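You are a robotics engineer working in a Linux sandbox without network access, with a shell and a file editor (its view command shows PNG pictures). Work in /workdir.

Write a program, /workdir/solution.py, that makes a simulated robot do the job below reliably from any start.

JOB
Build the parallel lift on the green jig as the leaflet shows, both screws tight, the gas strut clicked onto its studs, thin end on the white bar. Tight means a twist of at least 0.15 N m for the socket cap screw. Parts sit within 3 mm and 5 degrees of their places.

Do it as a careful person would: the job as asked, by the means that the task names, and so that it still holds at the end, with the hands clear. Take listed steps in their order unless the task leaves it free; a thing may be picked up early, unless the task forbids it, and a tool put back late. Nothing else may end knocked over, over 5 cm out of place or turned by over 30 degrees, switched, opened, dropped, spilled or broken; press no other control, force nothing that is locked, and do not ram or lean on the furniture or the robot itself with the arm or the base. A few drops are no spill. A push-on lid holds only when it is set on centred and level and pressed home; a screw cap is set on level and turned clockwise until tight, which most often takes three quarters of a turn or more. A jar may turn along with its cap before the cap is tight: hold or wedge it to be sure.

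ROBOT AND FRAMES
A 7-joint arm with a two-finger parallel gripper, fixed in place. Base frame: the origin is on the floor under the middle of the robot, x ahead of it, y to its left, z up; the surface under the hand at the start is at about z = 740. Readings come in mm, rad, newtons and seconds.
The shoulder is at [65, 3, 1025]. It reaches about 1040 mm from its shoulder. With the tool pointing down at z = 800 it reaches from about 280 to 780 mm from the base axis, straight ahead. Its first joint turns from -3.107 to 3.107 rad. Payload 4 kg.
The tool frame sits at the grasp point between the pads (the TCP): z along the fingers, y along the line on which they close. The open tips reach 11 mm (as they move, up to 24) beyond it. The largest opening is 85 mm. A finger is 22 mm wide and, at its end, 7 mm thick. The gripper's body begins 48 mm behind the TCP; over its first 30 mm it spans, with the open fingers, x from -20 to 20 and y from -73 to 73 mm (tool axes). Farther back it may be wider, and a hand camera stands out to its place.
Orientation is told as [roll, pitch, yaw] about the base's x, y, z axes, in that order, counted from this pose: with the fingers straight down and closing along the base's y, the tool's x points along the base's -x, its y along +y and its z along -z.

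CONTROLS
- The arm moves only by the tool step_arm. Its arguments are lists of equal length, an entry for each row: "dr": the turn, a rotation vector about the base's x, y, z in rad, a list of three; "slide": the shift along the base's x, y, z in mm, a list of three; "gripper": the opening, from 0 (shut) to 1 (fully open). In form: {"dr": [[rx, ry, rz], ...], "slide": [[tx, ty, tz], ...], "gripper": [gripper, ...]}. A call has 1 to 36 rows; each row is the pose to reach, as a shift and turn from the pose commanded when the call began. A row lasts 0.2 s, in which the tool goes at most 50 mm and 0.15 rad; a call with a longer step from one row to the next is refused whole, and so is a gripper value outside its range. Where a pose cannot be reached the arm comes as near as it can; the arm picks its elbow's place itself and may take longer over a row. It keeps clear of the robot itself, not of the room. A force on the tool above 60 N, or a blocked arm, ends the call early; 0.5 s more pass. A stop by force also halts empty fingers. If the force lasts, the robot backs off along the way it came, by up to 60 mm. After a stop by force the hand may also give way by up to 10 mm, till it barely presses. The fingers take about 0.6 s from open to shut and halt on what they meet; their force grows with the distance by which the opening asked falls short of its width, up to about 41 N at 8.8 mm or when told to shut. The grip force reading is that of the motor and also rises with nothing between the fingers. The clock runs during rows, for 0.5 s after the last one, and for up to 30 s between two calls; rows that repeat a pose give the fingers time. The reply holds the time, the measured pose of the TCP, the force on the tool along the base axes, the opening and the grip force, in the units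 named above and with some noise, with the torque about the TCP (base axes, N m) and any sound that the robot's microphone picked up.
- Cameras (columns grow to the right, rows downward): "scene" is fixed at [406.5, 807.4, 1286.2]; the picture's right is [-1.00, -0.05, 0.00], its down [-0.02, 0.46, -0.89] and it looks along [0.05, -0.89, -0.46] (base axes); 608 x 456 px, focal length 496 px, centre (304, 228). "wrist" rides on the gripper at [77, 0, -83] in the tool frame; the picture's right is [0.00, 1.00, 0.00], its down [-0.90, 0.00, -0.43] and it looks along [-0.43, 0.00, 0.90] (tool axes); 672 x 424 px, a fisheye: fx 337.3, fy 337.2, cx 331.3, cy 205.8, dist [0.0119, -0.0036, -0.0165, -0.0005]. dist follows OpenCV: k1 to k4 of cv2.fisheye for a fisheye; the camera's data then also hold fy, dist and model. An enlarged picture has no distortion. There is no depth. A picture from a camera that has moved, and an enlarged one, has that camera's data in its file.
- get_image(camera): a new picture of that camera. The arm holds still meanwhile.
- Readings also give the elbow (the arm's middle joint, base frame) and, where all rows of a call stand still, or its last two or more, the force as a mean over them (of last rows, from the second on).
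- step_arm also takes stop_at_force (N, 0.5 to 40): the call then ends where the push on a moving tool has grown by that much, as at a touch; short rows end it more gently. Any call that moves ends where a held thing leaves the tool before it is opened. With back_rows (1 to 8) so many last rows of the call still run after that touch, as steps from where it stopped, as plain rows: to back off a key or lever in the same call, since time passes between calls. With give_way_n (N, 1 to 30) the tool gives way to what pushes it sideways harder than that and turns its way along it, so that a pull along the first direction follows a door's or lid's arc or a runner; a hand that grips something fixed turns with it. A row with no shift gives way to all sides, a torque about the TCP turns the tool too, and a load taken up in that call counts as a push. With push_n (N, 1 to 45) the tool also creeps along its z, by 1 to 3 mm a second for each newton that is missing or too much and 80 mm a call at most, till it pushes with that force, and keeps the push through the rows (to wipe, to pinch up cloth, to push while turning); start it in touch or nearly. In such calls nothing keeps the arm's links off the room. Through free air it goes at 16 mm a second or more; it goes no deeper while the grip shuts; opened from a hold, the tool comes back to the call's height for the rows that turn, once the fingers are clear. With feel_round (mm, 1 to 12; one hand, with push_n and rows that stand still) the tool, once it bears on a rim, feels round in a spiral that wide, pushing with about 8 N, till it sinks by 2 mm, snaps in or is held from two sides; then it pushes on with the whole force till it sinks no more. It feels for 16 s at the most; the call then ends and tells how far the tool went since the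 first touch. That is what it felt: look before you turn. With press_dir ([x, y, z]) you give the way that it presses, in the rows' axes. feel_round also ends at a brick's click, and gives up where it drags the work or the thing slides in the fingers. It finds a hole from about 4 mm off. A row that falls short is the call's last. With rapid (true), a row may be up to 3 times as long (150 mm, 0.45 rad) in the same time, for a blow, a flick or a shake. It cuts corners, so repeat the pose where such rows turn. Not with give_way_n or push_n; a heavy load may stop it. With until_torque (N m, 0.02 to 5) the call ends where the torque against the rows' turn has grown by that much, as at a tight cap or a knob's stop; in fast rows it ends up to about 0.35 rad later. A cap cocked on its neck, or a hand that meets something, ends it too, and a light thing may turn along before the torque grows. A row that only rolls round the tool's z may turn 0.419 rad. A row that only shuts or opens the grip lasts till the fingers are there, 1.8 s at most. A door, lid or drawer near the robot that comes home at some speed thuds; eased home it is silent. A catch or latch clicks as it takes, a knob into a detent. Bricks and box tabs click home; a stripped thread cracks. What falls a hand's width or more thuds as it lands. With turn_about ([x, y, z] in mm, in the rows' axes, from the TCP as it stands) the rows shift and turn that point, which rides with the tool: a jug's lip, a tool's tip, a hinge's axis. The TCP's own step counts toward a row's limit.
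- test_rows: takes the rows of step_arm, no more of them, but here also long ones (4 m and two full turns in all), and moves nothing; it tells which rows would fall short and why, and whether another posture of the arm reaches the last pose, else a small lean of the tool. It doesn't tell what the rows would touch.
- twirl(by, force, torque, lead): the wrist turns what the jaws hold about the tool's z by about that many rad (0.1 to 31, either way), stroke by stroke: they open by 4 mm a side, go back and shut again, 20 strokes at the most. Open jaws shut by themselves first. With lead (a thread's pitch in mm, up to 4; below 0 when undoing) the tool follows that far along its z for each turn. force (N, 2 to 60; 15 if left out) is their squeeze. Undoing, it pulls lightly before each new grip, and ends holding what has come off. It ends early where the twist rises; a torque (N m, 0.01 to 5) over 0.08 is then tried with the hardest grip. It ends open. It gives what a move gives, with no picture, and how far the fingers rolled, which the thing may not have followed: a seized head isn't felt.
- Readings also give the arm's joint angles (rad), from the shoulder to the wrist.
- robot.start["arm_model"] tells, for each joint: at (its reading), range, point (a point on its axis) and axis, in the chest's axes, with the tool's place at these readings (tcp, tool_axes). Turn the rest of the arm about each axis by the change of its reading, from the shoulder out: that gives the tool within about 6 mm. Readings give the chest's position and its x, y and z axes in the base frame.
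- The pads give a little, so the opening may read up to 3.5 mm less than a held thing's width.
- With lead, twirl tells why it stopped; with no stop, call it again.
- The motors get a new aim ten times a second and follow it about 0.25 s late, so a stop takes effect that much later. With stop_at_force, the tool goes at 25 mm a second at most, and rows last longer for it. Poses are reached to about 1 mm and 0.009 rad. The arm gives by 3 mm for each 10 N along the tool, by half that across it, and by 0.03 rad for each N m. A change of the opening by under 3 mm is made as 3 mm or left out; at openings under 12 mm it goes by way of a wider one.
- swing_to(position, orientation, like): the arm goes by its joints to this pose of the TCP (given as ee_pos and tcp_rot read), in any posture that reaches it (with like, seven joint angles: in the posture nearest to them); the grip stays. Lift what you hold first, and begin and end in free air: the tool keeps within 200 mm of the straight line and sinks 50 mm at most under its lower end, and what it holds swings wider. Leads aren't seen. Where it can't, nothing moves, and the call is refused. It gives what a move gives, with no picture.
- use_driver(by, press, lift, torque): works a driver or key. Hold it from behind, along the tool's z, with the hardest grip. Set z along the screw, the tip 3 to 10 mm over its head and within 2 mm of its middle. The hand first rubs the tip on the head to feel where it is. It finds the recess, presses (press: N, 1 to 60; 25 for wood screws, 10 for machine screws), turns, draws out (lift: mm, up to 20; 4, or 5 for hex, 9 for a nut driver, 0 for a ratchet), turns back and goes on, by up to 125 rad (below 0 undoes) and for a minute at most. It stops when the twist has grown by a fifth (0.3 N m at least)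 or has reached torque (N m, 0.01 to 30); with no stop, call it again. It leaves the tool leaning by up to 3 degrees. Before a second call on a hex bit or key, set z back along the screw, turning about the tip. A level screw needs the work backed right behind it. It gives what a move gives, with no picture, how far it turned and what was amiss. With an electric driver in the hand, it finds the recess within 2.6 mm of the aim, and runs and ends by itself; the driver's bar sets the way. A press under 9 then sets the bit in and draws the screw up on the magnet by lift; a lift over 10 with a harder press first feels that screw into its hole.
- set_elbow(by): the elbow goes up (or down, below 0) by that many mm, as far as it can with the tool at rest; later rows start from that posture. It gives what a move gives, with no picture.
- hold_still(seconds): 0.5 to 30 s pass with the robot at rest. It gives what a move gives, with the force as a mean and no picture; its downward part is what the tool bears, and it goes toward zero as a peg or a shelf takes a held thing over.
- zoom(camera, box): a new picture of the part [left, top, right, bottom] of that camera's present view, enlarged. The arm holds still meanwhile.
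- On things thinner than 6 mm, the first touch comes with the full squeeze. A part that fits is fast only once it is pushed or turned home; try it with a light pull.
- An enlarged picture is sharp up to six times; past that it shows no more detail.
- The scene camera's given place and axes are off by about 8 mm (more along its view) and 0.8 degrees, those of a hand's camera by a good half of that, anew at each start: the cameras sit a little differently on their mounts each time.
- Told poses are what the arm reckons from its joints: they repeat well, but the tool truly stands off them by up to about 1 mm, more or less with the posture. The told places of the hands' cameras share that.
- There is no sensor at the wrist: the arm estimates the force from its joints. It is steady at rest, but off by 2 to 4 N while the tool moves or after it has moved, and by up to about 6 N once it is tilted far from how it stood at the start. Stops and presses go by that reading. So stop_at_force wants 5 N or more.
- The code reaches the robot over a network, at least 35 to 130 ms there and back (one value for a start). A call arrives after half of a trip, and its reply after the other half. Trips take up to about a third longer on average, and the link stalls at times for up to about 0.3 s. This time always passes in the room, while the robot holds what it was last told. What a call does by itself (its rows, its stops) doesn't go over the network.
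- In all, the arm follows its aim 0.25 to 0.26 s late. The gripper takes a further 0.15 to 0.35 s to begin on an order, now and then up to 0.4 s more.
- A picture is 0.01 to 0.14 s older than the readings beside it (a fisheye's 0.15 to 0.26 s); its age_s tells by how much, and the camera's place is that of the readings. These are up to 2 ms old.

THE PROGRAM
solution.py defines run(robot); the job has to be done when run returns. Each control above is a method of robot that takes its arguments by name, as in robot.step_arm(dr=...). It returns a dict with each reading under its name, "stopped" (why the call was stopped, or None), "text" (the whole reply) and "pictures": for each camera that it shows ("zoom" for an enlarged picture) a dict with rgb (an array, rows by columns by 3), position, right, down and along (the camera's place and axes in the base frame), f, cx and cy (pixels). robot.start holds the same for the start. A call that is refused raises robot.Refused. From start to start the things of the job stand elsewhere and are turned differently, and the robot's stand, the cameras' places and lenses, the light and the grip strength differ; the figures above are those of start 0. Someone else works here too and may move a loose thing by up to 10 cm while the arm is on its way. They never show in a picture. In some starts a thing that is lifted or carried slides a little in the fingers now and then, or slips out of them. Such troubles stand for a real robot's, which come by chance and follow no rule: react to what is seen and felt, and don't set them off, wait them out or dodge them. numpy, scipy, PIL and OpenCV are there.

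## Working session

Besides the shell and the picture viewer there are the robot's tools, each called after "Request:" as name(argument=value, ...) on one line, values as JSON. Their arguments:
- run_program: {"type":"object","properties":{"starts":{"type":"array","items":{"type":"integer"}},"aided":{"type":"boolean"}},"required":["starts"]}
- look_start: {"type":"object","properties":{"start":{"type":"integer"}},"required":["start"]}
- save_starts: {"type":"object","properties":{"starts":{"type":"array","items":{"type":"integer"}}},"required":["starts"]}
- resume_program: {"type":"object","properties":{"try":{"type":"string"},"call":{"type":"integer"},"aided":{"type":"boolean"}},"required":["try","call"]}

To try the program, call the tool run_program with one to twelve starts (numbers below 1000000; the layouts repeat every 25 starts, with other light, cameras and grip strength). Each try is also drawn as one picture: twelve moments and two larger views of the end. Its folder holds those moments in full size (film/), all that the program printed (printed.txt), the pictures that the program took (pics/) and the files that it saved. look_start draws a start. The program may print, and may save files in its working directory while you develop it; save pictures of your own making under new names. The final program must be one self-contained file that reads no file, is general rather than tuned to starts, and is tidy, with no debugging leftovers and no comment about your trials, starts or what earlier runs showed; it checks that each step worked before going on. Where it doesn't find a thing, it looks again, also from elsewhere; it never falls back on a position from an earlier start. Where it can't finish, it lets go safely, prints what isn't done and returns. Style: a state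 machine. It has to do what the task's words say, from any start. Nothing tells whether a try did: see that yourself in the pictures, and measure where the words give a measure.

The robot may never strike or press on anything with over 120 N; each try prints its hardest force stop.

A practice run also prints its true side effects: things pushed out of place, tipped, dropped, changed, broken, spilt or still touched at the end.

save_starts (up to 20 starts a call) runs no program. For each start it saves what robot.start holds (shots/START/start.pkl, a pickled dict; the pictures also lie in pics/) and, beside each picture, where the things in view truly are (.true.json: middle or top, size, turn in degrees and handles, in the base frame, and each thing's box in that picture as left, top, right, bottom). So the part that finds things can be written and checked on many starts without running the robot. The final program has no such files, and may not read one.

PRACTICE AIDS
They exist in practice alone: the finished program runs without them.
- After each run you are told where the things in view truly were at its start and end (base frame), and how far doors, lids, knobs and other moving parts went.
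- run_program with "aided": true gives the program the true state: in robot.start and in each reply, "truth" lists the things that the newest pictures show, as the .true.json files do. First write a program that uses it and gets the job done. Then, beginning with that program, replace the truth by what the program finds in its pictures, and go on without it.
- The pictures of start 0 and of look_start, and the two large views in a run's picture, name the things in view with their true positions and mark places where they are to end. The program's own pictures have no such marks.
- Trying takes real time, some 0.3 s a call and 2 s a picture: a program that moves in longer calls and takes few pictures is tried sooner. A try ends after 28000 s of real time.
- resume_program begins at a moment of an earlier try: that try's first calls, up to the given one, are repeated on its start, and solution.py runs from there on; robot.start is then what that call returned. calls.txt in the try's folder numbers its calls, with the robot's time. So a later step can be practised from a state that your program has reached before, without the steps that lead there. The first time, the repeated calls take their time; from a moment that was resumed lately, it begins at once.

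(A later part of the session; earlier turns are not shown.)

```bash
cd /workdir; cat src/e_planner.py src/f_eye.py
```

```text
# ---------------------------------------------------------------------------------------
# Planning grasps and ways
# ---------------------------------------------------------------------------------------

PAD_HALF = 11.0
LEAST_GAP = 0.6
ROOMY = 7.0
SIGHT_LINES = np.array([(-np.sin(slant), 0, np.cos(slant)) for slant in (0.01, 0.2, 0.4, 0.54)])


class Grasp:
    """A tool pose in the frame of a thing.

    Its use is to "place" the thing exactly, only to "shift" it, or only to "drag" it.
    """

    def __init__(self, tool, width, cost, use):
        self.tool, self.width, self.cost, self.use = tool, width, cost, use


def pinches(rest, points, width, depths, pitches, rolls=(0,), headings=(0, np.pi), use="place"):
    """Grasps of a resting thing at points, the pads reaching down past them by a depth.

    Points and depths that come earlier in their lists are preferred.
    """
    found = []
    pitches = sorted({side * pitch for pitch in pitches for side in (1, -1)})
    for (i, point), (k, depth), pitch, roll, heading in itertools.product(
            enumerate(points), enumerate(depths), pitches, rolls, headings):
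        depth = (depth - (width / 2 + 10) * abs(np.sin(roll))) / np.cos(roll)
        sine, cosine = abs(np.sin(pitch)), np.cos(pitch)
        aside = max(0, PAD_HALF - depth / (sine + cosine)) * min(1, abs(pitch) / 0.7)
        bite = (depth - (PAD_HALF - aside) * sine) / cosine
        if bite > 2:
            axes = tool_axes(heading, pitch, roll)
            on_pad = np.array([-np.sign(pitch) * aside, 0, tip_reach(width) - bite])
            tool = inverse(rest) @ pose(apply(rest, point) - axes @ on_pad, axes)
            cost = (0.2 * i + 0.5 * k + 1.2 * abs(pitch) + 3 * abs(roll) + 0.3 * (pitch < 0)
                    + (use == "shift"))
            found.append(Grasp(tool, width, cost, use))
    return sorted(found, key=lambda grasp: grasp.cost)


@functools.lru_cache(maxsize=None)
def grasps_of(shape, upright):
    flat, side = shape.rests[0], shape.rests[-1]

    def end_to_end(length, depth):
        return pinches(side, [(0, y, length / 2) for y in (0, 6, -6)], length, [depth], (0, 0.2, 0.4, 0.6),
                       headings=(np.pi / 2, -np.pi / 2), use="shift")

    if shape is DOWEL and upright:
        return pinches(flat, [EZ * 38], 10, [12], (0, 0.2, 0.4, 0.6), headings=[0])
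    if shape is DOWEL:
        return (pinches(side, [EZ * 33, EZ * 25], 10, [4.2], (0, 0.3, 0.7, 0.85))
                + pinches(side, [EZ * 12, EZ * 42], 10, [4.2], (0, 0.3), use="shift")
                + end_to_end(50, 4.2))
    if shape is BUSH and upright:
        return pinches(flat, [EZ * 22.5], 22.8, [5.5, 9], (0, 0.2, 0.4, 0.6, 0.8), headings=[0])
    if shape is BUSH:
        return pinches(side, [EZ * 22.5], 22.8, [9.5], (0, 0.3, 0.6, 0.75, 0.9)) + end_to_end(25, 8)
    if shape is SCREW:
        return (pinches(side, [EZ * 25], 13, [6.0], (0, 0.25, 0.5, 0.75, 0.84, 0.95), (0, 0.15, -0.15))
                + pinches(side, [EZ * 7], 7.8, [3.8], [0], use="shift") + end_to_end(28, 4.8))
    if shape is PLATE:
        points = [(x, 0, 4) for x in (0, 12, -12, 30, -30, 44, -44)]
        return (pinches(flat, points, 42, [6.5, 3.2], (0, 0.15, 0.3, 0.45, 0.6, 0.75, 0.9, 1.05))
                + pinches(flat, points[:3], 42, [9.5, 13], (0, 0.3, 0.6), (0.14, -0.14, 0.28, -0.28),
                          use="shift"))
    if shape is STRUT:
        return (pinches(flat, [(x, 0, 8.5) for x in (-20, -8, -34, 2, -48)], 17, [7.4],
                        (0, 0.2, 0.4, 0.6, 0.8, 1.0), (0, 0.22, -0.22))
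                + pinches(flat, [(x, 0, 8) for x in (-STRUT_SOCKET, STRUT_SOCKET)], 17.6, [6.5],
                          (0.5, 0.75, 1.0, 1.15), headings=np.arange(16) * np.pi / 8, use="drag"))
    return (pinches(flat, [(x, 0, 12) for x in (0, 12, -12, 26, -26)], 28, [9, 3.2],
                    (0, 0.2, 0.4, 0.6, 0.8))
            + pinches(flat, [(x, 0, 10) for x in (110, -110, 55, -55)], 28, [8.5], (0, 0.3, 0.6, 0.9),
                      (0, 0.15, -0.15), use="drag"))


def likenesses(shape, at):
    """The poses in which a shape looks just as it does at this one."""
    if shape.round_about_z and at[2, 2] > 0.9:
        return [at @ flat_pose(0, 0, 0, k * np.pi / 8) for k in range(16)]
    if shape is DOWEL:
        return [at, at @ pose(EZ * 50, rot(EX * np.pi))]
    return [at, at @ flat_pose(0, 0, 0, np.pi)] if shape.spin < np.pi else [at]


def as_gripped(grasp, lay):
    """A thing's pose in the tool's frame once the jaws have centred it and squared it up."""
    pads, error = EZ * (tip_reach(grasp.width) - 5), lay @ grasp.tool
    return (pose(apply(error, pads) * [1, 0, 1], rot(EY * rotvec(error[:3, :3])[1]))
            @ pose(-pads) @ inverse(grasp.tool))


class Stance:
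    """How the hand stands at one end of a move: the thing's pose, and the opening there."""

    def __init__(self, cost=np.inf, at=None, opening=None):
        self.cost, self.at, self.opening = cost, at, opening


class Move:
    """A way to take a thing from one stance to another; final if that is its place."""

    def __init__(self, thing, grasp, source, target, final):
        self.thing, self.grasp, self.final = thing, grasp, final
        self.source, self.target = source, target
        self.cost = grasp.cost + source.cost + target.cost


def cheapest(options):
    options = [option for option in options if option and np.isfinite(option.cost)]
    return min(options, key=lambda option: option.cost, default=None)


class Planner:
    """Chooses grasps and ways that the arm reaches and that keep clear of the known things."""

    def __init__(self, hand):
        self.hand = hand
        self.things = []
        self.floor = TABLE_HEIGHT
        self.table = None

    def others(self, thing):
        return [other for other in self.things if other is not thing]

    def gap(self, balls, things, most=ROOMY):
        for thing in things:
            most = thing.gap(*balls, most)
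        return most

    def stance(self, shape, at, grasp, things):
        """The cost of holding a thing at a pose and of opening the fingers there."""
        tool = at @ grasp.tool
        strain = self.hand.strain(tool) + min(self.hand.strain(raised(tool, 45)), 1e9) / 2
        if strain > 50 or tool[2, 2] > -0.35:
            return Stance()
        strain += 1.5 * np.arccos(-(SIGHT_LINES @ tool[2, :3]).min())
        shut = self.gap(self.hand.balls(tool, grasp.width), things)
        best = Stance()
        for play in (7, 4.5, 2.5) if shut >= LEAST_GAP else ():
            opening = grasp.width + 2 * play
            centres, radii = balls = self.hand.balls(tool, opening)
            gap = min(shut, self.gap(balls, things))
            if (gap >= LEAST_GAP and (centres[:, 2] - radii).min() > self.floor + 0.2
                    and self.gap(balls, [Thing(shape, at)]) > (1.5 if grasp.use == "place" else -3)):
                cost = strain + 2.5 * (1 - gap / ROOMY) ** 2 + 0.15 * (7 - play)
                best = cheapest([best, Stance(cost, at, opening)])
                if gap > 4.5:
                    break
        return best

    def best_stance(self, shape, poses, grasp, things):
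        best = Stance()
        strains = [self.hand.strain(at @ grasp.tool) for at in poses]
        for k in np.argsort(strains):
            if strains[k] < best.cost:
                best = cheapest([best, self.stance(shape, poses[k], grasp, things)]) or best
        return best

    def sources(self, thing, things, drags=False):
        """Each grasp by which a thing can be taken where it lies, with its stance."""
        poses = likenesses(thing.shape, thing.pose)
        for grasp in grasps_of(thing.shape, bool(thing.upright)):
            if (grasp.use == "drag") == drags:
                stance = self.best_stance(thing.shape, poses, grasp, things)
                if np.isfinite(stance.cost):
                    yield grasp, stance

    def direct(self, thing, slot, things, targets):
        """The best move of a thing straight to its place; targets remembers the stances there."""
        best = None
        for grasp in grasps_of(thing.shape, bool(thing.upright)):
            if grasp.use != "place" or best and grasp.cost > best.cost:
                continue
            if grasp not in targets:
                targets[grasp] = Stance()
                for k, short in enumerate(slot.release_heights):
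                    stance = self.best_stance(
                        thing.shape, likenesses(thing.shape, raised(slot.pose, short)), grasp, things)
                    stance.cost += 0.5 * k
                    targets[grasp] = cheapest([targets[grasp], stance]) or stance
            if grasp.cost + targets[grasp].cost < (best.cost if best else np.inf):
                source = self.best_stance(thing.shape, likenesses(thing.shape, thing.pose), grasp, things)
                best = cheapest([best, Move(thing, grasp, source, targets[grasp], True)])
        return best

    def free_poses(self, thing, things):
        """Poses in which a thing could lie on the bare table, within easy reach."""
        rest = thing.shape.rests[0 if thing.upright else -1]
        spots = []
        for radius, azimuth in itertools.product(range(380, 741, 40), np.arange(-1.1, 1.11, 0.07)):
            spot = self.hand.round_shoulder(radius, azimuth, self.floor + 8)
            edge = cv2.pointPolygonTest(self.table, (spot[0], spot[1]), True)
            room = min(edge, self.gap((spot[None], np.zeros(1)), things, thing.shape.radius + 70))
            if room > min(thing.shape.radius, 60) + 15:
                spots.append((np.linalg.norm(spot - thing.centre) / 12 - room, tuple(spot)))
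        chosen = []
        for _, spot in sorted(spots):
            if len(chosen) < 7 and all(np.linalg.norm(np.subtract(spot, c)) > 70 for c in chosen):
                chosen.append(spot)
        for spot, k in itertools.product(chosen, range(1 if thing.shape.round_about_z and thing.upright else 12)):
            at = flat_pose(0, 0, self.floor, k * np.pi / 6) @ rest
            laid = Thing(thing.shape, shifted(at, (spot - apply(at, thing.shape.centre)) * [1, 1, 0]))
            if self.gap((laid.shell, np.zeros(len(laid.shell))), things, 15) >= 15:
                yield laid

    def staging(self, thing, slot, things, targets, grasps=None):
        """A move that lays a thing down elsewhere, so that it can go to its place from there."""
        grasps = grasps or sorted(self.sources(thing, things), key=lambda p: p[0].cost + p[1].cost)[:12]
        onward = []
        for laid in self.free_poses(thing, things) if grasps else ():
            move = self.direct(laid, slot, things, targets) if slot else None
            if move or not slot:
                onward.append(((move.cost if move else 0)
                               + np.linalg.norm(laid.centre - thing.centre) / 400, laid.pose))
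        best = None
        for cost, at in sorted(onward, key=lambda option: option[0])[:30]:
            for (grasp, source), drop in itertools.product(grasps, (0, 3, 6.5, 10)):
                if not best or cost + drop + grasp.cost + source.cost < best.cost:
                    target = self.best_stance(
                        thing.shape, likenesses(thing.shape, raised(at, drop)), grasp, things)
                    target.cost += cost + drop
                    best = cheapest([best, Move(thing, grasp, source, target, False)])
        return best

    def dragging(self, thing, things):
        """A move that draws a thing nearer along the table, and turns it towards the arm."""
        moves = []
        grasps = sorted(self.sources(thing, things, drags=True), key=lambda p: p[0].cost + p[1].cost)
        azimuth = self.hand.azimuth(thing.centre)
        for (grasp, source), pull, aside, turn in itertools.product(
                grasps[:3], (60, 110, 160), (-0.6, 0, 0.6), (-0.5, 0, 0.5)):
            held_at = apply(source.at @ grasp.tool, EZ * 20)
            at = (pose(held_at - pull * level(azimuth + aside)) @ flat_pose(0, 0, 0, turn)
                  @ pose(-held_at) @ source.at)
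            target = self.stance(thing.shape, at, grasp, things)
            if np.isfinite(target.cost) and self.is_free(
                    self.hand.way(source.at @ grasp.tool, at @ grasp.tool, 15), target.opening,
                    Thing(thing.shape, inverse(grasp.tool)), things, 4):
                centre = apply(at, thing.shape.centre)
                target.cost += (self.hand.polar(pose(centre))[0] / 30
                                + 3 * abs(np.sin(bearing(at[:3, 0]) - self.hand.azimuth(centre))))
                moves.append(Move(thing, grasp, source, target, False))
        return cheapest(moves)

    def next_move(self, parts, slot):
        """The best move towards filling a slot with one of the parts."""
        targets = {part: {} for part in parts}
        move = cheapest(self.direct(part, slot, self.others(part), targets[part]) for part in parts)
        if move and move.cost < 6:
            return move
        staged = cheapest(self.staging(part, slot, self.others(part), targets[part]) for part in parts)
        if staged:
            staged.cost += 1
        return cheapest([move, staged]) or cheapest(self.dragging(p, self.others(p)) for p in parts)

    def rescue(self, part, coming, slot, slots):
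        """A move that takes a part away, if a coming thing would leave no good grasp of it."""
        if coming.distance(part.shell).min() > 90:
            return None
        now = self.others(part)
        if any(grasp.cost + stance.cost < 5 for grasp, stance in self.sources(part, now + [coming])):
            return None
        grasps = sorted(self.sources(part, now), key=lambda p: p[0].cost + p[1].cost)[:12]
        later = [s.thing for s in slots[:slots.index(slot)] if not s.filled]
        return self.staging(part, None, now + later, {}, grasps) if grasps else None

    def is_free(self, poses, opening, load, things, margin):
        """Whether the arm reaches the poses, with the hand and its load clear of the things."""
        if any(np.isinf(self.hand.strain(tool)) for tool in poses):
            return False
        for tool in poses:
            centres, radii = self.hand.balls(tool, opening)
            if load:
                shell = apply(tool, load.shell)
                centres, radii = np.vstack([centres, shell]), np.r_[radii, np.zeros(len(shell))]
            if self.gap((centres, radii), things, margin) < margin:
                return False
        return True

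    def lowest(self, tool, opening, load):
        centres, radii = self.hand.balls(tool, opening)
        return min((centres[:, 2] - radii).min(), apply(tool, load.shell)[:, 2].min() if load else np.inf)

    def stations(self, end, opening, load):
        """Poses by way of which the tool gets to the end: up, across and down."""
        hand = self.hand
        if self.lowest(hand.pose, opening, load) > self.floor + 70 < self.lowest(end, opening, load):
            if self.is_free(hand.way(hand.pose, end, 25), opening, load, self.things, 12):
                return [end]
        for height, pull in sorted(itertools.product((76, 100, 130, 170, 220, 290), (0, 40, 100, 180, 280)),
                                   key=sum):
            ends = []
            for tool in (hand.pose, end):
                rise = max(0, self.floor + height - self.lowest(tool, opening, load))
                clear = max(0, min(rise, self.floor + 68 - self.lowest(tool, opening, load)))
                inward = min(pull, max(0, hand.polar(tool)[0] - 430))
                ends.append((raised(tool, clear if inward else rise),
                             shifted(tool, EZ * rise - inward * level(hand.azimuth(tool[:3, 3])))))
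            high = [*ends[0], *ends[1][::-1]]
            across = [step for a, b in zip(high, high[1:]) for step in hand.way(a, b, 25)]
            if self.is_free(across[1:-1], opening, load, self.things, 6):
                return [t for t, after in zip(high, high[1:] + [end]) if not np.allclose(t, after)] + [end]
        return None

    def vantages(self, points, axes, distance, opening, load, lens):
        """Poses from which the camera sees the points, the steepest and least changed first."""
        target = points.mean(axis=0)
        outward = np.cross(level(self.hand.azimuth(target)), EZ)
        options = []
        for lean, scale, slant, side in itertools.product(
                (0, 0.15, -0.15, 0.3, -0.3, 0.5, 0.75), (1, 0.85, 1.25), (0.08, 0.2, 0.32, 0.44, 0.54),
                (0, 0.2, -0.2, 0.4, -0.4)):
            leaning = rot(outward * lean) @ axes
            sight = leaning @ unit(np.array([-np.tan(slant), np.tan(side), 1]))
            tool = pose(target - scale * distance * sight - leaning @ CAMERA_MOUNT[:3, 3], leaning)
            cost = 3 * np.arccos(-sight[2]) + 4 * abs(lean) + abs(scale - 1) + self.hand.strain(tool) / 2
            options.append((cost, tool))
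        for cost, tool in sorted(options, key=lambda option: option[0]):
            if np.isinf(cost):
                return
            pixels = fisheye_pixels(tool @ CAMERA_MOUNT, lens, points)
            if pixels.min() < 22 or pixels[:, 0].max() > 640 or pixels[:, 1].max() > 255:
                continue
            rays = np.linspace(points, apply(tool, CAMERA_MOUNT[:3, 3]), 40)[5:].reshape(-1, 3)
            hiding = [t for t in self.things if t.shape in (KEY, LEAFLET)]
            hiding += [Thing(load.shape, tool @ load.pose)] if load else []
            if (self.gap((rays, np.zeros(len(rays))), hiding) > 3
                    and self.lowest(tool, opening, load) > self.floor + 30
                    and self.is_free([tool], opening, load, self.things, 9)):
                yield tool

    def poke(self, point, radius, opening):
        """The pose in which the finger tips lie on a level disc round a point."""
        options = []
        for k, pitch in itertools.product(range(-5, 6), (0, 0.1, 0.2, 0.3)):
            heading = self.hand.azimuth(point) + k * np.pi / 8
            axes = rot(np.cross(level(self.hand.azimuth(point)), EZ) * pitch) @ tool_axes(heading)
            tool = pose(point + EZ * radius * np.tan(pitch) - axes[:, 2] * tip_reach(opening), axes)
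            cost = self.hand.strain(tool) + self.hand.strain(raised(tool, 40)) / 2 + 4 * pitch + 0.1 * abs(k)
            if np.isfinite(cost):
                gap = self.gap(self.hand.balls(raised(tool, 4), opening), self.things, 3.5)
                options.append(Stance(cost + 3.5 - gap, tool))
        best = cheapest(options)
        if not best:
            raise Trouble("the finger tips cannot reach a place that has to be pressed")
        return best.at


# ---------------------------------------------------------------------------------------
# The camera on the hand
# ---------------------------------------------------------------------------------------

SURVEY_BOX = (166, 5, 496, 335)


class Eye:
    """Takes enlarged pictures with the wrist camera."""

    def __init__(self, robot, hand):
        self.robot, self.hand = robot, hand
        self.lens = robot.start["pictures"]["wrist"]
        self.correction = np.eye(4)
        self.table_colour = None

    def overlook(self, radius, azimuth, height, pitch):
        """The tool's pose that puts the camera at a place round the shoulder."""
        axes = tool_axes(azimuth, pitch)
        return pose(self.hand.round_shoulder(radius, azimuth, height) - axes @ CAMERA_MOUNT[:3, 3],
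                    axes)

    def shoot(self, box):
        reply = self.robot.zoom(camera="wrist", box=[int(edge) for edge in box])
        return reply["pictures"]["zoom"], self.hand.pose, self.hand.opening

    def develop(self, shot):
        return View(*shot, self.table_colour, self.correction)

    def view(self, points, margin):
        """A view of the points and of a margin round them, from where the hand is."""
        camera = self.hand.pose @ CAMERA_MOUNT @ self.correction
        pixels = fisheye_pixels(camera, self.lens, points)
        border = margin * self.lens["f"] / np.linalg.norm(points.mean(axis=0) - camera[:3, 3])
        size = np.array(self.lens["rgb"].shape[1::-1])
        half = np.clip(np.ptp(pixels, axis=0).max() / 2 + border, 50, size[1] / 2 - 1)
        middle = np.clip((pixels.min(axis=0) + pixels.max(axis=0)) / 2, half, size - half)
        return self.develop(self.shoot([*(middle - half), *(middle + half)]))
```

```bash
cd /workdir; cat src/g_job.py
```

```text
# ---------------------------------------------------------------------------------------
# The job
# ---------------------------------------------------------------------------------------

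# What is on the table: the shape, how many, and how high above the table it usually rests.
STOCK = ((WHITE_BAR, 1, 0), (LEAFLET, 1, 0), (KEY, 1, 0), (PLATE, 2, 16), (DOWEL_BOARD, 1, 0),
         (PLATE_REST, 1, 0), (KEY_BOARD, 1, 0), (PLAIN_BAR, 1, 0), (STRUT, 1, 0), (BUSH, 4, 0),
         (DOWEL, 4, 4), (SCREW, 2, 0))
WORK_AREA = (660, 0), np.array([450, 750])
MOST_TROUBLES = 12
SCREW_TORQUE, SCREW_LEAD = 0.25, 1.25


class Slot:
    """A part's place in the assembly.

    The part meets its counterpart at entry above that place, must sink by catch before it may
    be let go, and is let go at one of the release heights or where it bears with the push.
    The host is the thing by which the place is sighted, with a ring on it if there is one.
    """

    def __init__(self, name, shape, at, entry, catch, push, release_heights, host=None, ring=None):
        self.name, self.shape, self.thing = name, shape, Thing(shape, at)
        self.entry, self.catch, self.push = entry, catch, push
        self.release_heights, self.host, self.ring = release_heights, host, ring
        self.filled = self.done = False
        self.proud = 0.0
        self.let_go_at = None
        self.troubles = 0

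    @property
    def pose(self):
        return self.thing.pose


def slots_on(jig):
    """The places of all parts, in the leaflet's order."""
    def at(xy, z, yaw=0.0):
        return jig.pose @ flat_pose(*xy, z, yaw)

    across = bearing(LINKS[1] - LINKS[0])
    stud = HOLE_OFFSET + BAR_STUD * level(across)[:2]
    dowels = [Slot("dowel %d" % (k + 1), DOWEL, at(hole, JIG_TOP), 12, 3.5, 20, (0, 4),
                   jig, JIG.rings[k]) for k, hole in enumerate(DOWEL_HOLES)]
    bars = [Slot(shape.name, shape, at(side * HOLE_OFFSET, LINK_TOP, across), 38, 30, 9, (0,))
            for shape, side in ((PLAIN_BAR, -1), (WHITE_BAR, 1))]
    bushes = [Slot("bush %d" % (k + 1), BUSH, at(hole, POST_TOP - 25), 37.6, 10, 16,
                   (2.5, 10, 17), dowels[k].thing) for k, hole in enumerate(DOWEL_HOLES)]
    plates = [Slot("plate %d" % (k + 1), PLATE, at(link, POST_TOP), 12.6, 6, 12, (0, 3),
                   jig, JIG.rings[4 + k]) for k, link in enumerate(LINKS)]
    screws = [Slot("screw %d" % (k + 1), SCREW, at(link, POST_TOP - 12), 20, 5, 7, (10, 12),
                   plates[k].thing, PLATE.rings[2]) for k, link in enumerate(LINKS)]
    strut = Slot("strut", STRUT, at((BALL_POST + stud) / 2, 51.5, bearing(stud - BALL_POST)),
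                 8, 4, 14, (0,))
    return dowels + bars + bushes + plates + screws + [strut]


def features_of(thing):
    """Groups of points to look at, one close view for each."""
    if thing.shape.radius < 75:
        return [thing.corners]
    along = thing.shape.corners[:, 0]
    return [thing.corners[side * along > along.max() - 30] for side in (1, -1)]


class Job:
    """The state machine: each state does one step, checks it and returns the next state."""

    def __init__(self, robot):
        self.robot = robot
        self.hand = Hand(robot)
        self.eye = Eye(robot, self.hand)
        self.planner = Planner(self.hand)
        self.jig = self.slot = self.move = self.load = None
        self.slots, self.shots, self.views, self.mirages = [], [], [], []
        self.surveys = self.troubles = 0

    def run(self):
        state = self.wake
        while state:
            try:
                state = state()
            except (Trouble, self.robot.Refused) as trouble:
                print("%s: %s" % (state.__name__, trouble))
                self.troubles += 1
                state = self.recover if self.troubles < MOST_TROUBLES else self.give_up

    # ----- helpers -----

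    @property
    def built(self):
        return [self.jig] + [slot.thing for slot in self.slots if slot.filled]

    def loose(self, shape):
        return [t for t in self.planner.things if t.shape is shape and t not in self.built]

    def way_to(self, end):
        opening = self.hand.opening if self.load else max(self.hand.opening, self.hand.asked_opening)
        return self.planner.stations(end, opening, self.load)

    def travel(self, end):
        stations = self.way_to(end)
        if not stations:
            raise Trouble("there is no free way")
        self.hand.go(*stations)
        if self.load and not self.holds():
            raise Trouble("the %s has left the fingers" % self.load.shape.name)

    def holds(self):
        return -4.0 < self.hand.opening - self.move.grasp.width < 2.5

    def look(self, points, axes, distance, margin):
        """Goes to where the camera sees the points well, and takes a view."""
        vantages = self.planner.vantages(points, axes, distance, self.hand.opening, self.load,
                                         self.eye.lens)
        for tool in itertools.islice(vantages, 12):
            if self.way_to(tool):
                self.travel(tool)
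                return self.eye.view(points, margin)
        raise Trouble("there is no place to look from")

    def take_stock(self, stock):
        """Finds the loose things in the latest survey."""
        views = [self.eye.develop(shot) for shot in self.shots]
        planner = self.planner
        planner.things, planner.table = self.built, table_outline(views, self.jig)
        for shape, count, height in stock:
            count -= sum(slot.filled and slot.shape is shape for slot in self.slots)
            if count:
                found = find(shape, views, *WORK_AREA, [planner.floor + height], planner.things,
                             count, planner.table)
                planner.things += [thing for thing in found if not any(
                    m.shape is shape and np.linalg.norm(m.centre - thing.centre) < 6
                    for m in self.mirages)][:count]

    def push_down(self, point, radius, opening, above, firm, most):
        """Presses with the finger tips on a spot that should come to lie at a point.

        Returns by how much it stays higher.
        """
        hand = self.hand
        tool = self.planner.poke(point, radius, opening)
        hand.asked_opening = opening
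        self.travel(raised(tool, above + 3))
        hand.settle(raised(tool, above + 3), 0.7)
        hand.press(tool[:2, 3], tool[2, 3] - 5, most,
                   until=lambda force: force > firm and hand.place[2] < tool[2, 3] + 0.8)
        hand.lift(12)
        return hand.pressed_to - tool[2, 3]

    def reach_down(self, tool):
        if not self.hand.feel(tool):
            raise Trouble("the open fingers met something")
        self.hand.settle(tool, 0.7)

    def let_go(self):
        self.hand.grip(self.move.target.opening)
        self.load = None

    # ----- states: getting to know the table -----

    def wake(self):
        """Brings the arm into the posture with its elbow upright, high over the table."""
        for radius, height, azimuth in itertools.product(
                (500, 430), (1220, 1160), (0, self.hand.azimuth(self.hand.place))):
            try:
                self.hand.swing(self.eye.overlook(radius, azimuth, height, 0.44))
                return self.survey
            except self.robot.Refused:
                continue
        self.hand.go(self.eye.overlook(500, 0, 1220, 0.44))
        return self.survey

    def survey(self):
        """Takes pictures of the whole table, each time from other places."""
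        self.hand.asked_opening = FULL_OPENING
        azimuths = np.linspace(-0.95, 0.95, 5) + (0, 0.16, -0.16)[self.surveys % 3]
        self.surveys += 1
        self.shots = []
        for tool in ([self.eye.overlook(405, a, 1100, 0.36) for a in azimuths]
                     + [self.eye.overlook(640, a, 1180, 0.64) for a in azimuths[::-1]]):
            if self.way_to(tool):
                self.travel(tool)
                self.shots.append(self.eye.shoot(SURVEY_BOX))
        if self.slots:
            return self.find_parts
        self.eye.table_colour = table_colour([shot[0] for shot in self.shots])
        return self.find_jig

    def find_jig(self):
        views = [self.eye.develop(shot) for shot in self.shots]
        rough = candidates(JIG, np.eye(4), TABLE_HEIGHT, views, *WORK_AREA, 1, [])
        if not rough:
            raise Trouble("the jig is not to be seen")
        self.jig = rough[0]
        self.take_stock(STOCK[:3])
        centre = self.jig.centre
        view = self.look(centre[None], tool_axes(self.hand.azimuth(centre), 0.44), 400, 250)
        best = max((fit(jig, [view], 25, freedoms(jig, (EX, EY, EZ)))
                    for jig in (self.jig, reversed_thing(self.jig))), key=lambda t: t.sharpness)
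        if best.score < 0.4:
            raise Trouble("the jig is not where it seemed to be")
        self.jig.pose = raised(best.pose, TABLE_HEIGHT - best.pose[2, 3])
        self.views = [view]
        return self.measure_jig

    def measure_jig(self):
        """Sights the jig's holes from several sides and touches its plate."""
        for link, heading, pitch, roll in ((0, 0, 0, 0), (0, 0, 0.7, 0), (0, 1.5, 0, -0.2),
                                           (1, 0, 0, 0), (1, -1.5, 0, 0.2), (1, 1.9, 0, 0)):
            point = apply(self.jig.pose, [*LINKS[link], LINK_TOP])
            axes = tool_axes(self.hand.azimuth(point) + heading, pitch, roll)
            with contextlib.suppress(Trouble):
                self.views.append(self.look(point + box_corners((-30, 30), (-30, 30), [0]), axes, 215, 55))
        sightings = [s for view in self.views for s in sight_jig(self.jig, view)]
        if len(sightings) < 12:
            raise Trouble("too few of the jig's holes are to be seen")
        self.jig.pose = calibrate(self.jig, sightings, 3.0)[1]
        self.jig.pose[2, 3] += self.push_down(apply(self.jig.pose, EZ * JIG_TOP), 11, 0, 6, 7, 7)
        self.eye.correction, self.jig.pose, misfit = calibrate(self.jig, sightings, 0.3)
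        if misfit > 0.5 or abs(self.jig.pose[2, 3] - TABLE_HEIGHT) > 6:
            raise Trouble("the sightings of the jig do not agree")
        self.planner.floor = self.jig.pose[2, 3]
        self.slots = slots_on(self.jig)
        return self.find_parts

    def find_parts(self):
        self.take_stock(STOCK)
        return self.choose

    # ----- states: bringing a part to its place -----

    def choose(self):
        """Takes up the first step of the leaflet that is not done."""
        self.slot = slot = next((slot for slot in self.slots if not slot.done), None)
        if not slot:
            return self.withdraw
        if slot.filled:
            return {DOWEL: self.press_home, BUSH: self.press_home, PLATE: self.press_home,
                    SCREW: self.tighten, STRUT: self.click_on}.get(slot.shape, self.centre_bar)
        self.move = self.plan()
        return self.inspect

    def plan(self, only=None):
        """The next move; parts that the coming one would hem in are moved away first."""
        planner, slot = self.planner, self.slot
        later = {s.shape: s for s in self.slots if not s.filled and s.shape is not slot.shape}
        for shape, its_slot in later.items():
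            for part in [part for part in self.loose(shape) if only in (None, part)]:
                move = planner.rescue(part, slot.thing, its_slot, self.slots)
                if move:
                    return move
        parts = [part for part in self.loose(slot.shape) if only in (None, part)]
        if only and not parts:
            return None
        move = planner.next_move(parts, slot)
        if not move and not only:
            raise Trouble("no %s is to be %s" % (slot.shape.name, "reached" if parts else "seen"))
        return move

    def inspect(self):
        """Looks closely at the chosen part and its neighbours."""
        part, others = self.move.thing, self.planner.others(self.move.thing)
        axes = (self.move.source.at @ self.move.grasp.tool)[:3, :3]
        self.hand.asked_opening = self.move.source.opening
        self.views = [self.look(points, axes, 200, 25) for points in features_of(part)]
        found = relocate(part, self.views, others)
        if not found.confirmed:
            self.mirages.append(part)
            raise Trouble("the %s is not where it was seen" % part.shape.name)
        part.pose = found.pose
        for other in others:
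            if other not in self.built and other.distance(part.shell).min() < 30:
                found = fit(other, self.views, 3, None, self.planner.others(other))
                if found.confirmed and found.share > 0.2:
                    other.pose = found.pose
        self.move = self.plan(part)
        return self.take if self.move else self.choose

    def take(self):
        hand, move, part = self.hand, self.move, self.move.thing
        likeness = inverse(part.pose) @ move.source.at
        tool = move.source.at @ move.grasp.tool
        hand.asked_opening = move.source.opening
        tips = apply(tool, EZ * tip_reach(move.source.opening))
        near = part.corners[np.linalg.norm(part.corners - tips, axis=1) < 60]
        self.travel(raised(tool, near[:, 2].max() + 22 - tips[2]))
        glance = self.eye.view(near, 12)
        others = self.planner.others(part)
        found = fit(part, self.views + [glance], 3, freedoms(part, (EX, EY, EZ)), others)
        if not fit(found, [glance], 0.5, None, others).confirmed:
            raise Trouble("the %s has been moved" % part.shape.name)
        part.pose = found.pose
        tool = part.pose @ likeness @ move.grasp.tool
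        hand.go(raised(tool, near[:, 2].max() + 8 - tips[2]))
        self.reach_down(tool)
        before = hand.pose
        hand.grip(0)
        if not self.holds():
            hand.grip(move.source.opening)
            raise Trouble("the fingers did not get the %s" % part.shape.name)
        self.load = Thing(part.shape, as_gripped(move.grasp, inverse(before) @ part.pose @ likeness))
        self.planner.things.remove(part)
        if move.grasp.use == "drag":
            return self.drag
        hand.lift(16)
        return self.aim if move.final else self.lay_down

    def drag(self):
        self.hand.go(self.move.target.at @ self.move.grasp.tool, stride=10)
        return self.leave_on_table

    def lay_down(self):
        tool = self.move.target.at @ inverse(self.load.pose)
        self.travel(raised(tool, 12))
        if not self.hand.feel(raised(tool, 3)) and self.hand.place[2] > tool[2, 3] + 7:
            raise Trouble("something lies where the %s was to go" % self.load.shape.name)
        self.hand.press(tool[:2, 3], tool[2, 3] - 0.6, 6, step=1.5)
        return self.leave_on_table

    def leave_on_table(self):
        laid = Thing(self.load.shape, self.move.target.at)
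        laid.pose = raised(laid.pose, self.planner.floor - laid.rest_height)
        self.planner.things.append(laid)
        self.let_go()
        self.hand.lift(25)
        return self.choose

    def aim(self):
        """Sights the place with the part in the hand, and how the part sits in the fingers."""
        slot, target = self.slot, self.move.target
        tool = target.at @ inverse(self.load.pose)
        if slot.host:
            rings = [slot.ring] if slot.ring else slot.host.shape.rings
            points = apply(slot.host.pose, rings[0].points)
            view = self.look(points, tool[:3, :3], 190, 30)
            others = self.planner.things + [Thing(self.load.shape, self.hand.pose @ self.load.pose)]
            host = fit(slot.host, [view], 4, freedoms(slot.host, turns=()),
                       [other for other in others if other is not slot.host])
            mark = (mark_at(slot.ring, host.pose, [view], 1.8, []) if slot.ring
                    else host.centre if host.confirmed else None)
            if mark is not None:
                offset = (mark - slot.pose[:3, 3]) * [1, 1, 0]
                slot.thing.pose, target.at = shifted(slot.pose, offset), shifted(target.at, offset)
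        else:
            self.travel(raised(tool, slot.entry + 15))
        held = Thing(self.load.shape, self.hand.pose @ self.load.pose)
        near = held.corners[np.linalg.norm(held.corners - self.hand.place, axis=1) < 90]
        self.load.pose = inverse(self.hand.pose) @ seen_in_hand(
            held, self.hand.pose, self.eye.view(near, 12)).pose
        return self.insert

    def insert(self):
        hand, slot = self.hand, self.slot
        release = self.move.target.at @ inverse(self.load.pose)
        seat = release[2, 3] - (self.move.target.at[2, 3] - slot.pose[2, 3])
        above = raised(release, seat + slot.entry + 4 - release[2, 3])
        self.travel(above)
        hand.settle(above)
        hand.press(release[:2, 3], release[2, 3], slot.push)
        if hand.pressed_to > seat + slot.entry - slot.catch:
            hand.feel_round(slot.push)
            if hand.pressed_to > seat + slot.entry - 1.5:
                raise Trouble("the %s does not go in" % slot.name)
            hand.press(hand.place[:2], release[2, 3], slot.push)
        slot.filled, slot.proud, slot.let_go_at = True, hand.pressed_to - seat, hand.pose
        self.let_go()
        self.planner.things.append(slot.thing)
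        hand.lift(20)
        return self.choose

    # ----- states: making it fast -----

    def press_home(self):
        slot = self.slot
        top, radius, opening, firm, most = {DOWEL: (50, 3.9, 0, 36, 50), BUSH: (25, 9, 13, 36, 50),
                                            PLATE: (8, 11, 0, 10, 25)}[slot.shape]
        proud = self.push_down(apply(slot.pose, EZ * top), radius, opening,
                               max(slot.proud + 4, 15 if slot.shape is BUSH else 0), firm, most)
        if abs(proud) > 2:
            raise Trouble("the %s is %.1f mm off its height" % (slot.name, proud))
        slot.done = True
        return self.choose

    def centre_bar(self):
        """Centres the bar's holes on the dowels, as the bushes need it."""
        hand, slot, offsets = self.hand, self.slot, []
        for ring in BAR_RINGS:
            points = apply(slot.pose, ring.points)
            dowel = min((thing for thing in self.built if thing.shape is DOWEL),
                        key=lambda thing: thing.distance(points).mean())
            view = self.look(points, tool_axes(hand.azimuth(points[0])), 200, 16)
            dowel = fit(dowel, [view], 3, None, [self.jig, slot.thing])
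            bar = fit(slot.thing, [view], 4.5, freedoms(slot.thing, turns=()), [dowel])
            if not (bar.confirmed and dowel.confirmed):
                raise Trouble("the %s is not seen on its dowels" % slot.name)
            offsets.append((apply(bar.pose, ring.centre) - dowel.centre) * [1, 1, 0])
        print(slot.name, offsets)
        if np.linalg.norm(offsets, axis=1).max() < 1.0:
            slot.done = True
            return self.choose
        tool, opening = slot.let_go_at, 40
        hand.asked_opening = opening
        self.travel(raised(tool, 24))
        self.reach_down(tool)
        along = slot.pose[:3, 0]
        shift = along * (along @ (hand.place - tool[:3, 3])) - np.mean(offsets, axis=0)
        turn = np.cross(offsets[0] - offsets[1], along) / (2 * BAR_HOLE)
        tool = pose(tool[:3, 3] + shift, rot(turn) @ tool[:3, :3])
        hand.grip(0)
        hand.go(raised(tool, 4))
        hand.settle(raised(tool, 2.5), 0.3)
        hand.press(tool[:2, 3], tool[2, 3] - 1, 5, step=1.5)
        slot.let_go_at = hand.pose
        hand.grip(opening)
        hand.lift(25)
        return self.centre_bar

    def tighten(self):
        hand, slot = self.hand, self.slot
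        tool = self.planner.poke(apply(slot.pose, EZ * (20.5 + 8)), 0, 26)
        hand.asked_opening = 26
        self.travel(raised(tool, 14))
        hand.settle(raised(tool, 14))
        self.reach_down(tool)
        for _ in range(6):
            reply = hand.note(self.robot.twirl(by=25, force=15, torque=SCREW_TORQUE, lead=SCREW_LEAD))
            if reply["stopped"]:
                break
        hand.asked_opening = hand.opening
        hand.lift(15)
        proud = self.push_down(apply(slot.pose, EZ * 28), 5, 0, 9, 8, 8)
        if "torque asked" not in str(reply["stopped"]) or abs(proud) > 2:
            raise Trouble("the %s is not tight" % slot.name)
        slot.done = True
        return self.choose

    def click_on(self):
        slot = self.slot
        for side in (-1, 1):
            self.push_down(apply(slot.pose, [side * STRUT_SOCKET, 0, 15.3]), 7, 0, 6, 40, 45)
        slot.done = True
        return self.choose

    # ----- states: ending, and getting out of trouble -----

    def recover(self):
        return self.give_up

    def withdraw(self):
        self.travel(self.eye.overlook(450, self.hand.azimuth(self.jig.centre), 1150, 0.44))
        print("The lift is built.")

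    def give_up(self):
        print("Not done: " + ", ".join(slot.name for slot in self.slots if not slot.done))


def run(robot):
    Job(robot).run()
```

```bash
cd /workdir; cat dev/hook.py build.py lg.sh ed.py dev/t8.py dev/t11.py dev/lib.py; ls dev runs
```

```text
# ======================= development only =======================
import pickle, time, base64
np.set_printoptions(precision=2, suppress=True, linewidth=200)
LOGF = []
def log(*a):
    LOGF.append(' '.join(str(x) for x in a))
class Proxy:
    def __init__(s, r):
        s.r, s.n, s.start, s.Refused, s.truth, s.pics = r, 0, r.start, r.Refused, {}, []
    def __getattr__(s, name):
        def call(**kw):
            s.n += 1
            o = getattr(s.r, name)(**kw)
            if name == 'zoom':
                s.truth = o.get('truth') or []
                log('   #%d zoom pic%d' % (s.n, len(s.pics)))
            else:
                extra = {k: v for k, v in kw.items() if k not in ('dr', 'slide', 'gripper', 'like', 'position', 'orientation')}
                log('   #%d %s n%d %s pos %s F %s w %.1f j2 %.2f %s %s' % (s.n, name, len(kw.get('slide', [])), extra or '', np.array(o['ee_pos']), np.array(o['wrist_force']), o['width'], o['joint angles'][2], o['stopped'] or '', o.get('heard') or ''))
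                if 'feel_round' in kw or name == 'twirl' or o['stopped']: log('      TEXT', o['text'].replace('\n', ' | '))
            return o
        return call
SHAPES = {s.name: s for s in (JIG, DOWEL, BUSH, SCREW, PLAIN_BAR, WHITE_BAR, PLATE, STRUT, DOWEL_BOARD, PLATE_REST, KEY_BOARD, KEY, LEAFLET)}
def snapshot(j):
    return dict(jig=j.jig.pose, corr=j.eye.correction, colour=j.eye.table_colour, table=j.planner.table, floor=j.planner.floor,
                loose=[(t.shape.name, t.pose) for t in j.planner.things if t not in j.built], surveys=j.surveys,
                slots=[{k: v for k, v in vars(s).items() if isinstance(v, (bool, int, float, np.floating, np.ndarray)) and k not in ('entry', 'catch', 'push')} | dict(at=s.pose) for s in j.slots], asked=j.hand.asked_opening,
                start={k: j.robot.start[k] for k in ('arm_model', 'chest position')}, lens={k: j.eye.lens[k] for k in ('f', 'cx', 'cy')})
def restore(j, s):
    j.jig = Thing(JIG, s['jig']); j.eye.correction, j.eye.table_colour = s['corr'], s['colour']
    j.planner.table, j.planner.floor, j.surveys = s['table'], s['floor'], s['surveys']
    j.slots = slots_on(j.jig); j.hand.asked_opening = s['asked']
    for slot, d in zip(j.slots, s['slots']):
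        d = dict(d); slot.thing.pose = d.pop('at'); vars(slot).update(d)
    j.planner.things = j.built + [Thing(SHAPES[n], p) for n, p in s['loose']]
def short(t):
    return '%s %s yaw %.1f sc %.2f sh %.2f wk %.2f share %.2f' % (t.shape.name, t.centre, np.degrees(bearing(t.pose[:3, 0] if t.upright else t.pose[:3, 2])), t.score, t.sharpness, t.weakest, t.share)
_fit, QUIET = fit, [0]
def fit(thing, views, reach, freedom=None, others=()):
    r = _fit(thing, views, reach, freedom, others)
    if not QUIET[0]:
        log('      fit r%.1f f%s' % (reach, '-' if freedom is None else len(freedom)), short(r), 'moved', r.centre - thing.centre, 'turn %.1f' % np.degrees(angle_between(r.pose, thing.pose)), 'pics', [v.number for v in views])
        FITS.append((thing.shape.name, thing.pose, r.pose, [v.number for v in views], [(o.shape.name, o.pose) for o in others]))
    return r
FITS = []
def hush(f):
    def g(*a, **k):
        QUIET[0] += 1
        try: return f(*a, **k)
        finally: QUIET[0] -= 1
    return g
find, sight_jig = hush(find), hush(sight_jig)
_shoot, _develop = Eye.shoot, Eye.develop
def shoot(s, box):
    o = _shoot(s, box); o[0]['number'] = len(s.robot.pics)
    s.robot.pics.append(dict(pic={k: v for k, v in o[0].items() if k != 'rgb'} | dict(png=cv2.imencode('.png', o[0]['rgb'])[1]), pose=o[1], opening=o[2], truth=s.robot.truth, call=s.robot.n))
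    return o
def develop(s, shot):
    v = _develop(s, shot); v.number = shot[0]['number']; return v
Eye.shoot, Eye.develop = shoot, develop
SNAPS = {}
def traced(name):
    f = getattr(Job, name)
    @functools.wraps(f)
    def g(j):
        t0 = time.process_time()
        log('==', name, j.slot.name if j.slot else '', 'after call', j.robot.n)
        if name == 'choose': SNAPS[j.robot.n] = snapshot(j)
        if STOP and name == 'choose' and any(s.name == STOP and s.done for s in j.slots): return None
        if STOP == name: return None
        try: return f(j)
        except Exception as e:
            log('!!', name, repr(e)); raise
        finally:
            if name in ('choose', 'inspect') and j.move:
                m = j.move; T = m.source.at @ m.grasp.tool; U = m.target.at @ m.grasp.tool
                log('   move', m.thing.shape.name, m.thing.centre, 'final' if m.final else 'stage', 'cost %.1f+%.1f+%.1f' % (m.grasp.cost, m.source.cost, m.target.cost), 'open', m.source.opening, m.target.opening, 'from', j.hand.polar(T), 'to', j.hand.polar(U))
            if name == 'measure_jig': log('   cal', j.eye.correction[:3, 3], rotvec(j.eye.correction[:3, :3]) * 1000, short(j.jig))
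            if name == 'find_parts':
                for t in j.planner.things: log('      ', short(t))
            if time.process_time() - t0 > 4: log('   cpu %.0f s' % (time.process_time() - t0))
    setattr(Job, name, g)
_push = Job.push_down
def push_down(j, *a, **k):
    r = _push(j, *a, **k); log('   PUSHED proud %.2f' % r); return r
Job.push_down = push_down
for _n in STATES: traced(_n)
def run(robot):
    p = Proxy(robot)
    if RESUME:
        s = pickle.loads(base64.b64decode(RESUME)); p.n = s['call']
        p.start = {**s['start'], **robot.start, 'pictures': {'wrist': dict(s['lens'], rgb=np.zeros((424, 672, 3)))}}
        p.start.update(s['start'])
        if 'ee_pos' not in p.start: p.start.update({k: v for k, v in p.hold_still(seconds=0.5).items() if k != 'pictures'})
    j = Job(p)
    if RESUME:
        restore(j, s); j.wake = j.choose
    try: j.run()
    except Exception:
        import traceback; log(traceback.format_exc()); print(traceback.format_exc()[-700:])
    finally:
        open('log.txt', 'w').write('\n'.join(LOGF) + '\n')
        pickle.dump(dict(pics=p.pics, fits=FITS, snaps=SNAPS, corr=j.eye.correction, colour=j.eye.table_colour), open('data.pkl', 'wb'))
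"""build.py final | dev [stop=NAME] [resume=RUN:CALL] [extra=FILE]"""
import sys,glob,re,pickle,base64
src=''.join(open(f).read() for f in sorted(glob.glob('/workdir/src/*.py')))
if sys.argv[1]=='dev':
    o=dict(a.split('=') for a in sys.argv[2:]); res=None
    if 'resume' in o:
        r,c=o['resume'].split(':'); s=pickle.load(open(glob.glob(f'/workdir/runs/{r}*/data.pkl')[0],'rb'))['snaps'][int(c)]; s['call']=int(c)
        res=base64.b64encode(pickle.dumps(s)).decode()
    states=re.findall(r'\n    def (\w+)\(self\):',src[src.index('# ----- states'):])
    src+='\nSTOP, RESUME, STATES = %r, %r, %r\n'%(o.get('stop'),res,states)+open('/workdir/dev/hook.py').read()
    if 'extra' in o: src+=open(o['extra']).read()
open('/workdir/solution.py','w').write(src)
compile(src,'solution.py','exec')
#!/bin/bash
# lg.sh RUN [from-regex] [to-regex] : log without plain moves ; ALL=1 keeps them
f=$(ls -d /workdir/runs/$1*/log.txt | head -1)
awk -v a="${2:-.}" -v b="${3:-NEVERMATCH}" '!on && $0~a {on=1} on && $0~b {exit} on' $f | if [ -n "$ALL" ]; then grep -v " zoom "; else grep -v " zoom \| step_arm n[0-9]* .* j2 [-0-9.]* *$"; fi | cut -c1-${W:-170}
def sub(f,a,b,n=1):
    import glob
    f=glob.glob('/workdir/src/%s*.py'%f)[0] if len(f)==1 else f
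    s=open(f).read(); assert s.count(a)>=1,(f,a); assert n==0 or s.count(a)==1,('many',f,a); open(f,'w').write(s.replace(a,b))
def between(f,a,b,new):
    import glob
    f=glob.glob('/workdir/src/%s*.py'%f)[0] if len(f)==1 else f
    s=open(f).read(); i=s.index(a); k=s.index(b,i+1) if b else len(s); open(f,'w').write(s[:i]+new+s[k:])
from lib import *
class R:
    Refused=KeyError
    def __init__(s,n): s.start=pickle.load(open(f'/workdir/shots/{n}/start.pkl','rb'))
SH={s.name: s for s in (JIG, DOWEL, BUSH, SCREW, PLAIN_BAR, WHITE_BAR, PLATE, STRUT, DOWEL_BOARD, PLATE_REST, KEY_BOARD, KEY, LEAFLET)}
C=pickle.load(open('cal.pkl','rb'))
for r in [RUNS[int(a)] for a in sys.argv[1]]:
    j=Job(R(r.split('start')[1])); W=[Thing(SH[n],p) for n,p in pickle.load(open(f'world_{r}.pkl','rb'))]
    j.jig=W[0]; j.jig.pose[2,3]=740; j.planner.things=W; j.slots=slots_on(j.jig)
    d=load(r); views_of(d,C[r][0]); j.planner.table=table_outline([e['view'] for e in d if e['tag']=='survey'],j.jig)
    print(r); n=0
    for slot in j.slots:
        j.slot=slot
        for _ in range(5):
            t0=time.time()
            try: m=j.plan()
            except Trouble as e: print('  ',slot.name,e); break
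            T=m.source.at@m.grasp.tool; U=m.target.at@m.grasp.tool
            lean=lambda T:np.arccos(-T[2,2])
            if m.cost>2.5 or not m.final or time.time()-t0>3: print('   %s: %s %s cost %.1f+%.1f+%.1f open %.0f %.0f r %.0f lean %.2f -> r %.0f lean %.2f  %.1fs'%(slot.name,m.thing.shape.name,'final' if m.final else 'drag' if m.grasp.use=='drag' else 'stage',m.grasp.cost,m.source.cost,m.target.cost,m.source.opening,m.target.opening,j.hand.polar(T)[0],lean(T),j.hand.polar(U)[0],lean(U),time.time()-t0))
            j.planner.things.remove(m.thing)
            if m.final: break
            j.planner.things.append(Thing(m.thing.shape,m.target.at))
        slot.filled=True; j.planner.things.append(slot.thing)
exec(open('t8.py').read().split("for r in")[0])
def world(r,upto):
    j=Job(R(r.split('start')[1])); W=[Thing(SH[n],p) for n,p in pickle.load(open(f'world_{r}.pkl','rb'))]
    j.jig=W[0]; j.jig.pose[2,3]=740; j.slots=slots_on(j.jig)
    for s in j.slots[:upto]: s.filled=True
    done={s.shape for s in j.slots[:upto]}-{j.slots[upto].shape}
    j.planner.things=j.built+[t for t in W[1:] if t.shape not in done]; return j
if __name__=='__main__':
  for r,k in (('020_start1',11),('020_start1',13),('020_start2',13)):
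    j=world(r,k); P=j.planner; s=j.slots[k]; print(r,s.name,'slot polar',j.hand.polar(s.pose)[:2])
    for t in j.loose(s.shape):
        S=sorted(P.sources(t,P.others(t)),key=lambda p:p[0].cost+p[1].cost)
        print('  ',t.centre,j.hand.polar(pose(t.centre))[:2],'yaw',bearing(t.pose[:3,0]),len(S),[(round(g.cost,1),round(st.cost,1)) for g,st in S[:4]],'near',[(o.shape.name,round(o.distance(t.shell).min(),1)) for o in P.others(t) if o.distance(t.shell).min()<60])
    T={}; P.direct(t,s,P.others(t),T); print('   targets',sum(np.isfinite(x.cost) for x in T.values()),len(T))
import glob,sys,time
sys.path.insert(0,'/workdir/dev')
from data import *
exec(''.join(open(f).read() for f in sorted(glob.glob('/workdir/src/*.py'))))
np.set_printoptions(precision=2,suppress=True,linewidth=200)
RUNS=['019_start13']+['020_start%d'%i for i in (0,1,2,4,8,14)]
def views_of(d,corr=np.eye(4)):
    T=table_colour([e['pic'] for e in d if e['tag']=='survey'])
    for e in d: e['view']=View(e['pic'],e['pose'],e['opening'],T,corr); e['view'].rgb=e['pic']['rgb']
    return T
def draw(view,things,others=(),crop=None,up=1):
    im=np.clip(view.rgb*1.2,0,255).astype(np.uint8); o=np.zeros(2)
    if crop is not None:
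        uv=view.project(crop.corners); c=(uv.max(0)+uv.min(0))/2; h=np.ptp(uv,axis=0).max()*.6+6; o=c-h; up=400/(2*h)
        im=cv2.warpAffine(im,np.array([[up,0,-o[0]*up],[0,up,-o[1]*up]]),(400,400),flags=cv2.INTER_CUBIC)
    for t in things:
        for p in (Outline(t,view,others).uv-o)*up: cv2.circle(im,(int(p[0]*16),int(p[1]*16)),10,(255,0,255),-1,cv2.LINE_AA,4)
    return im
dev:
arm2.py
base.py
cal.pkl
collect.py
data.py
hook.py
lib.py
meas.py
meas2.py
r3.sh
show.py
t1.py
t10.py
t11.py
t12.py
t2.py
t3.py
t4.py
t5.py
t6.py
t7.py
t8.py
t9.py
world_019_start13.pkl
world_020_start0.pkl
world_020_start1.pkl
world_020_start14.pkl
world_020_start2.pkl
world_020_start4.pkl
world_020_start8.pkl
x1.py

runs:
002_start0
003_start0
004_start0
005_start0
006_start0
007_start0
008_start0
009_start0
010_start0
011_start0
012_start0
013_start0
014_start0
015_start0
016_start0
017_start0
017_start8
018_start0
018_start1
018_start13
018_start14
018_start17
018_start2
018_start4
018_start7
018_start8
019_start13
020_start0
020_start1
020_start14
020_start17
020_start2
020_start4
020_start8
021_start17
022_start0
023_start0
024_start0
025_start0
026_start0
027_start0
```

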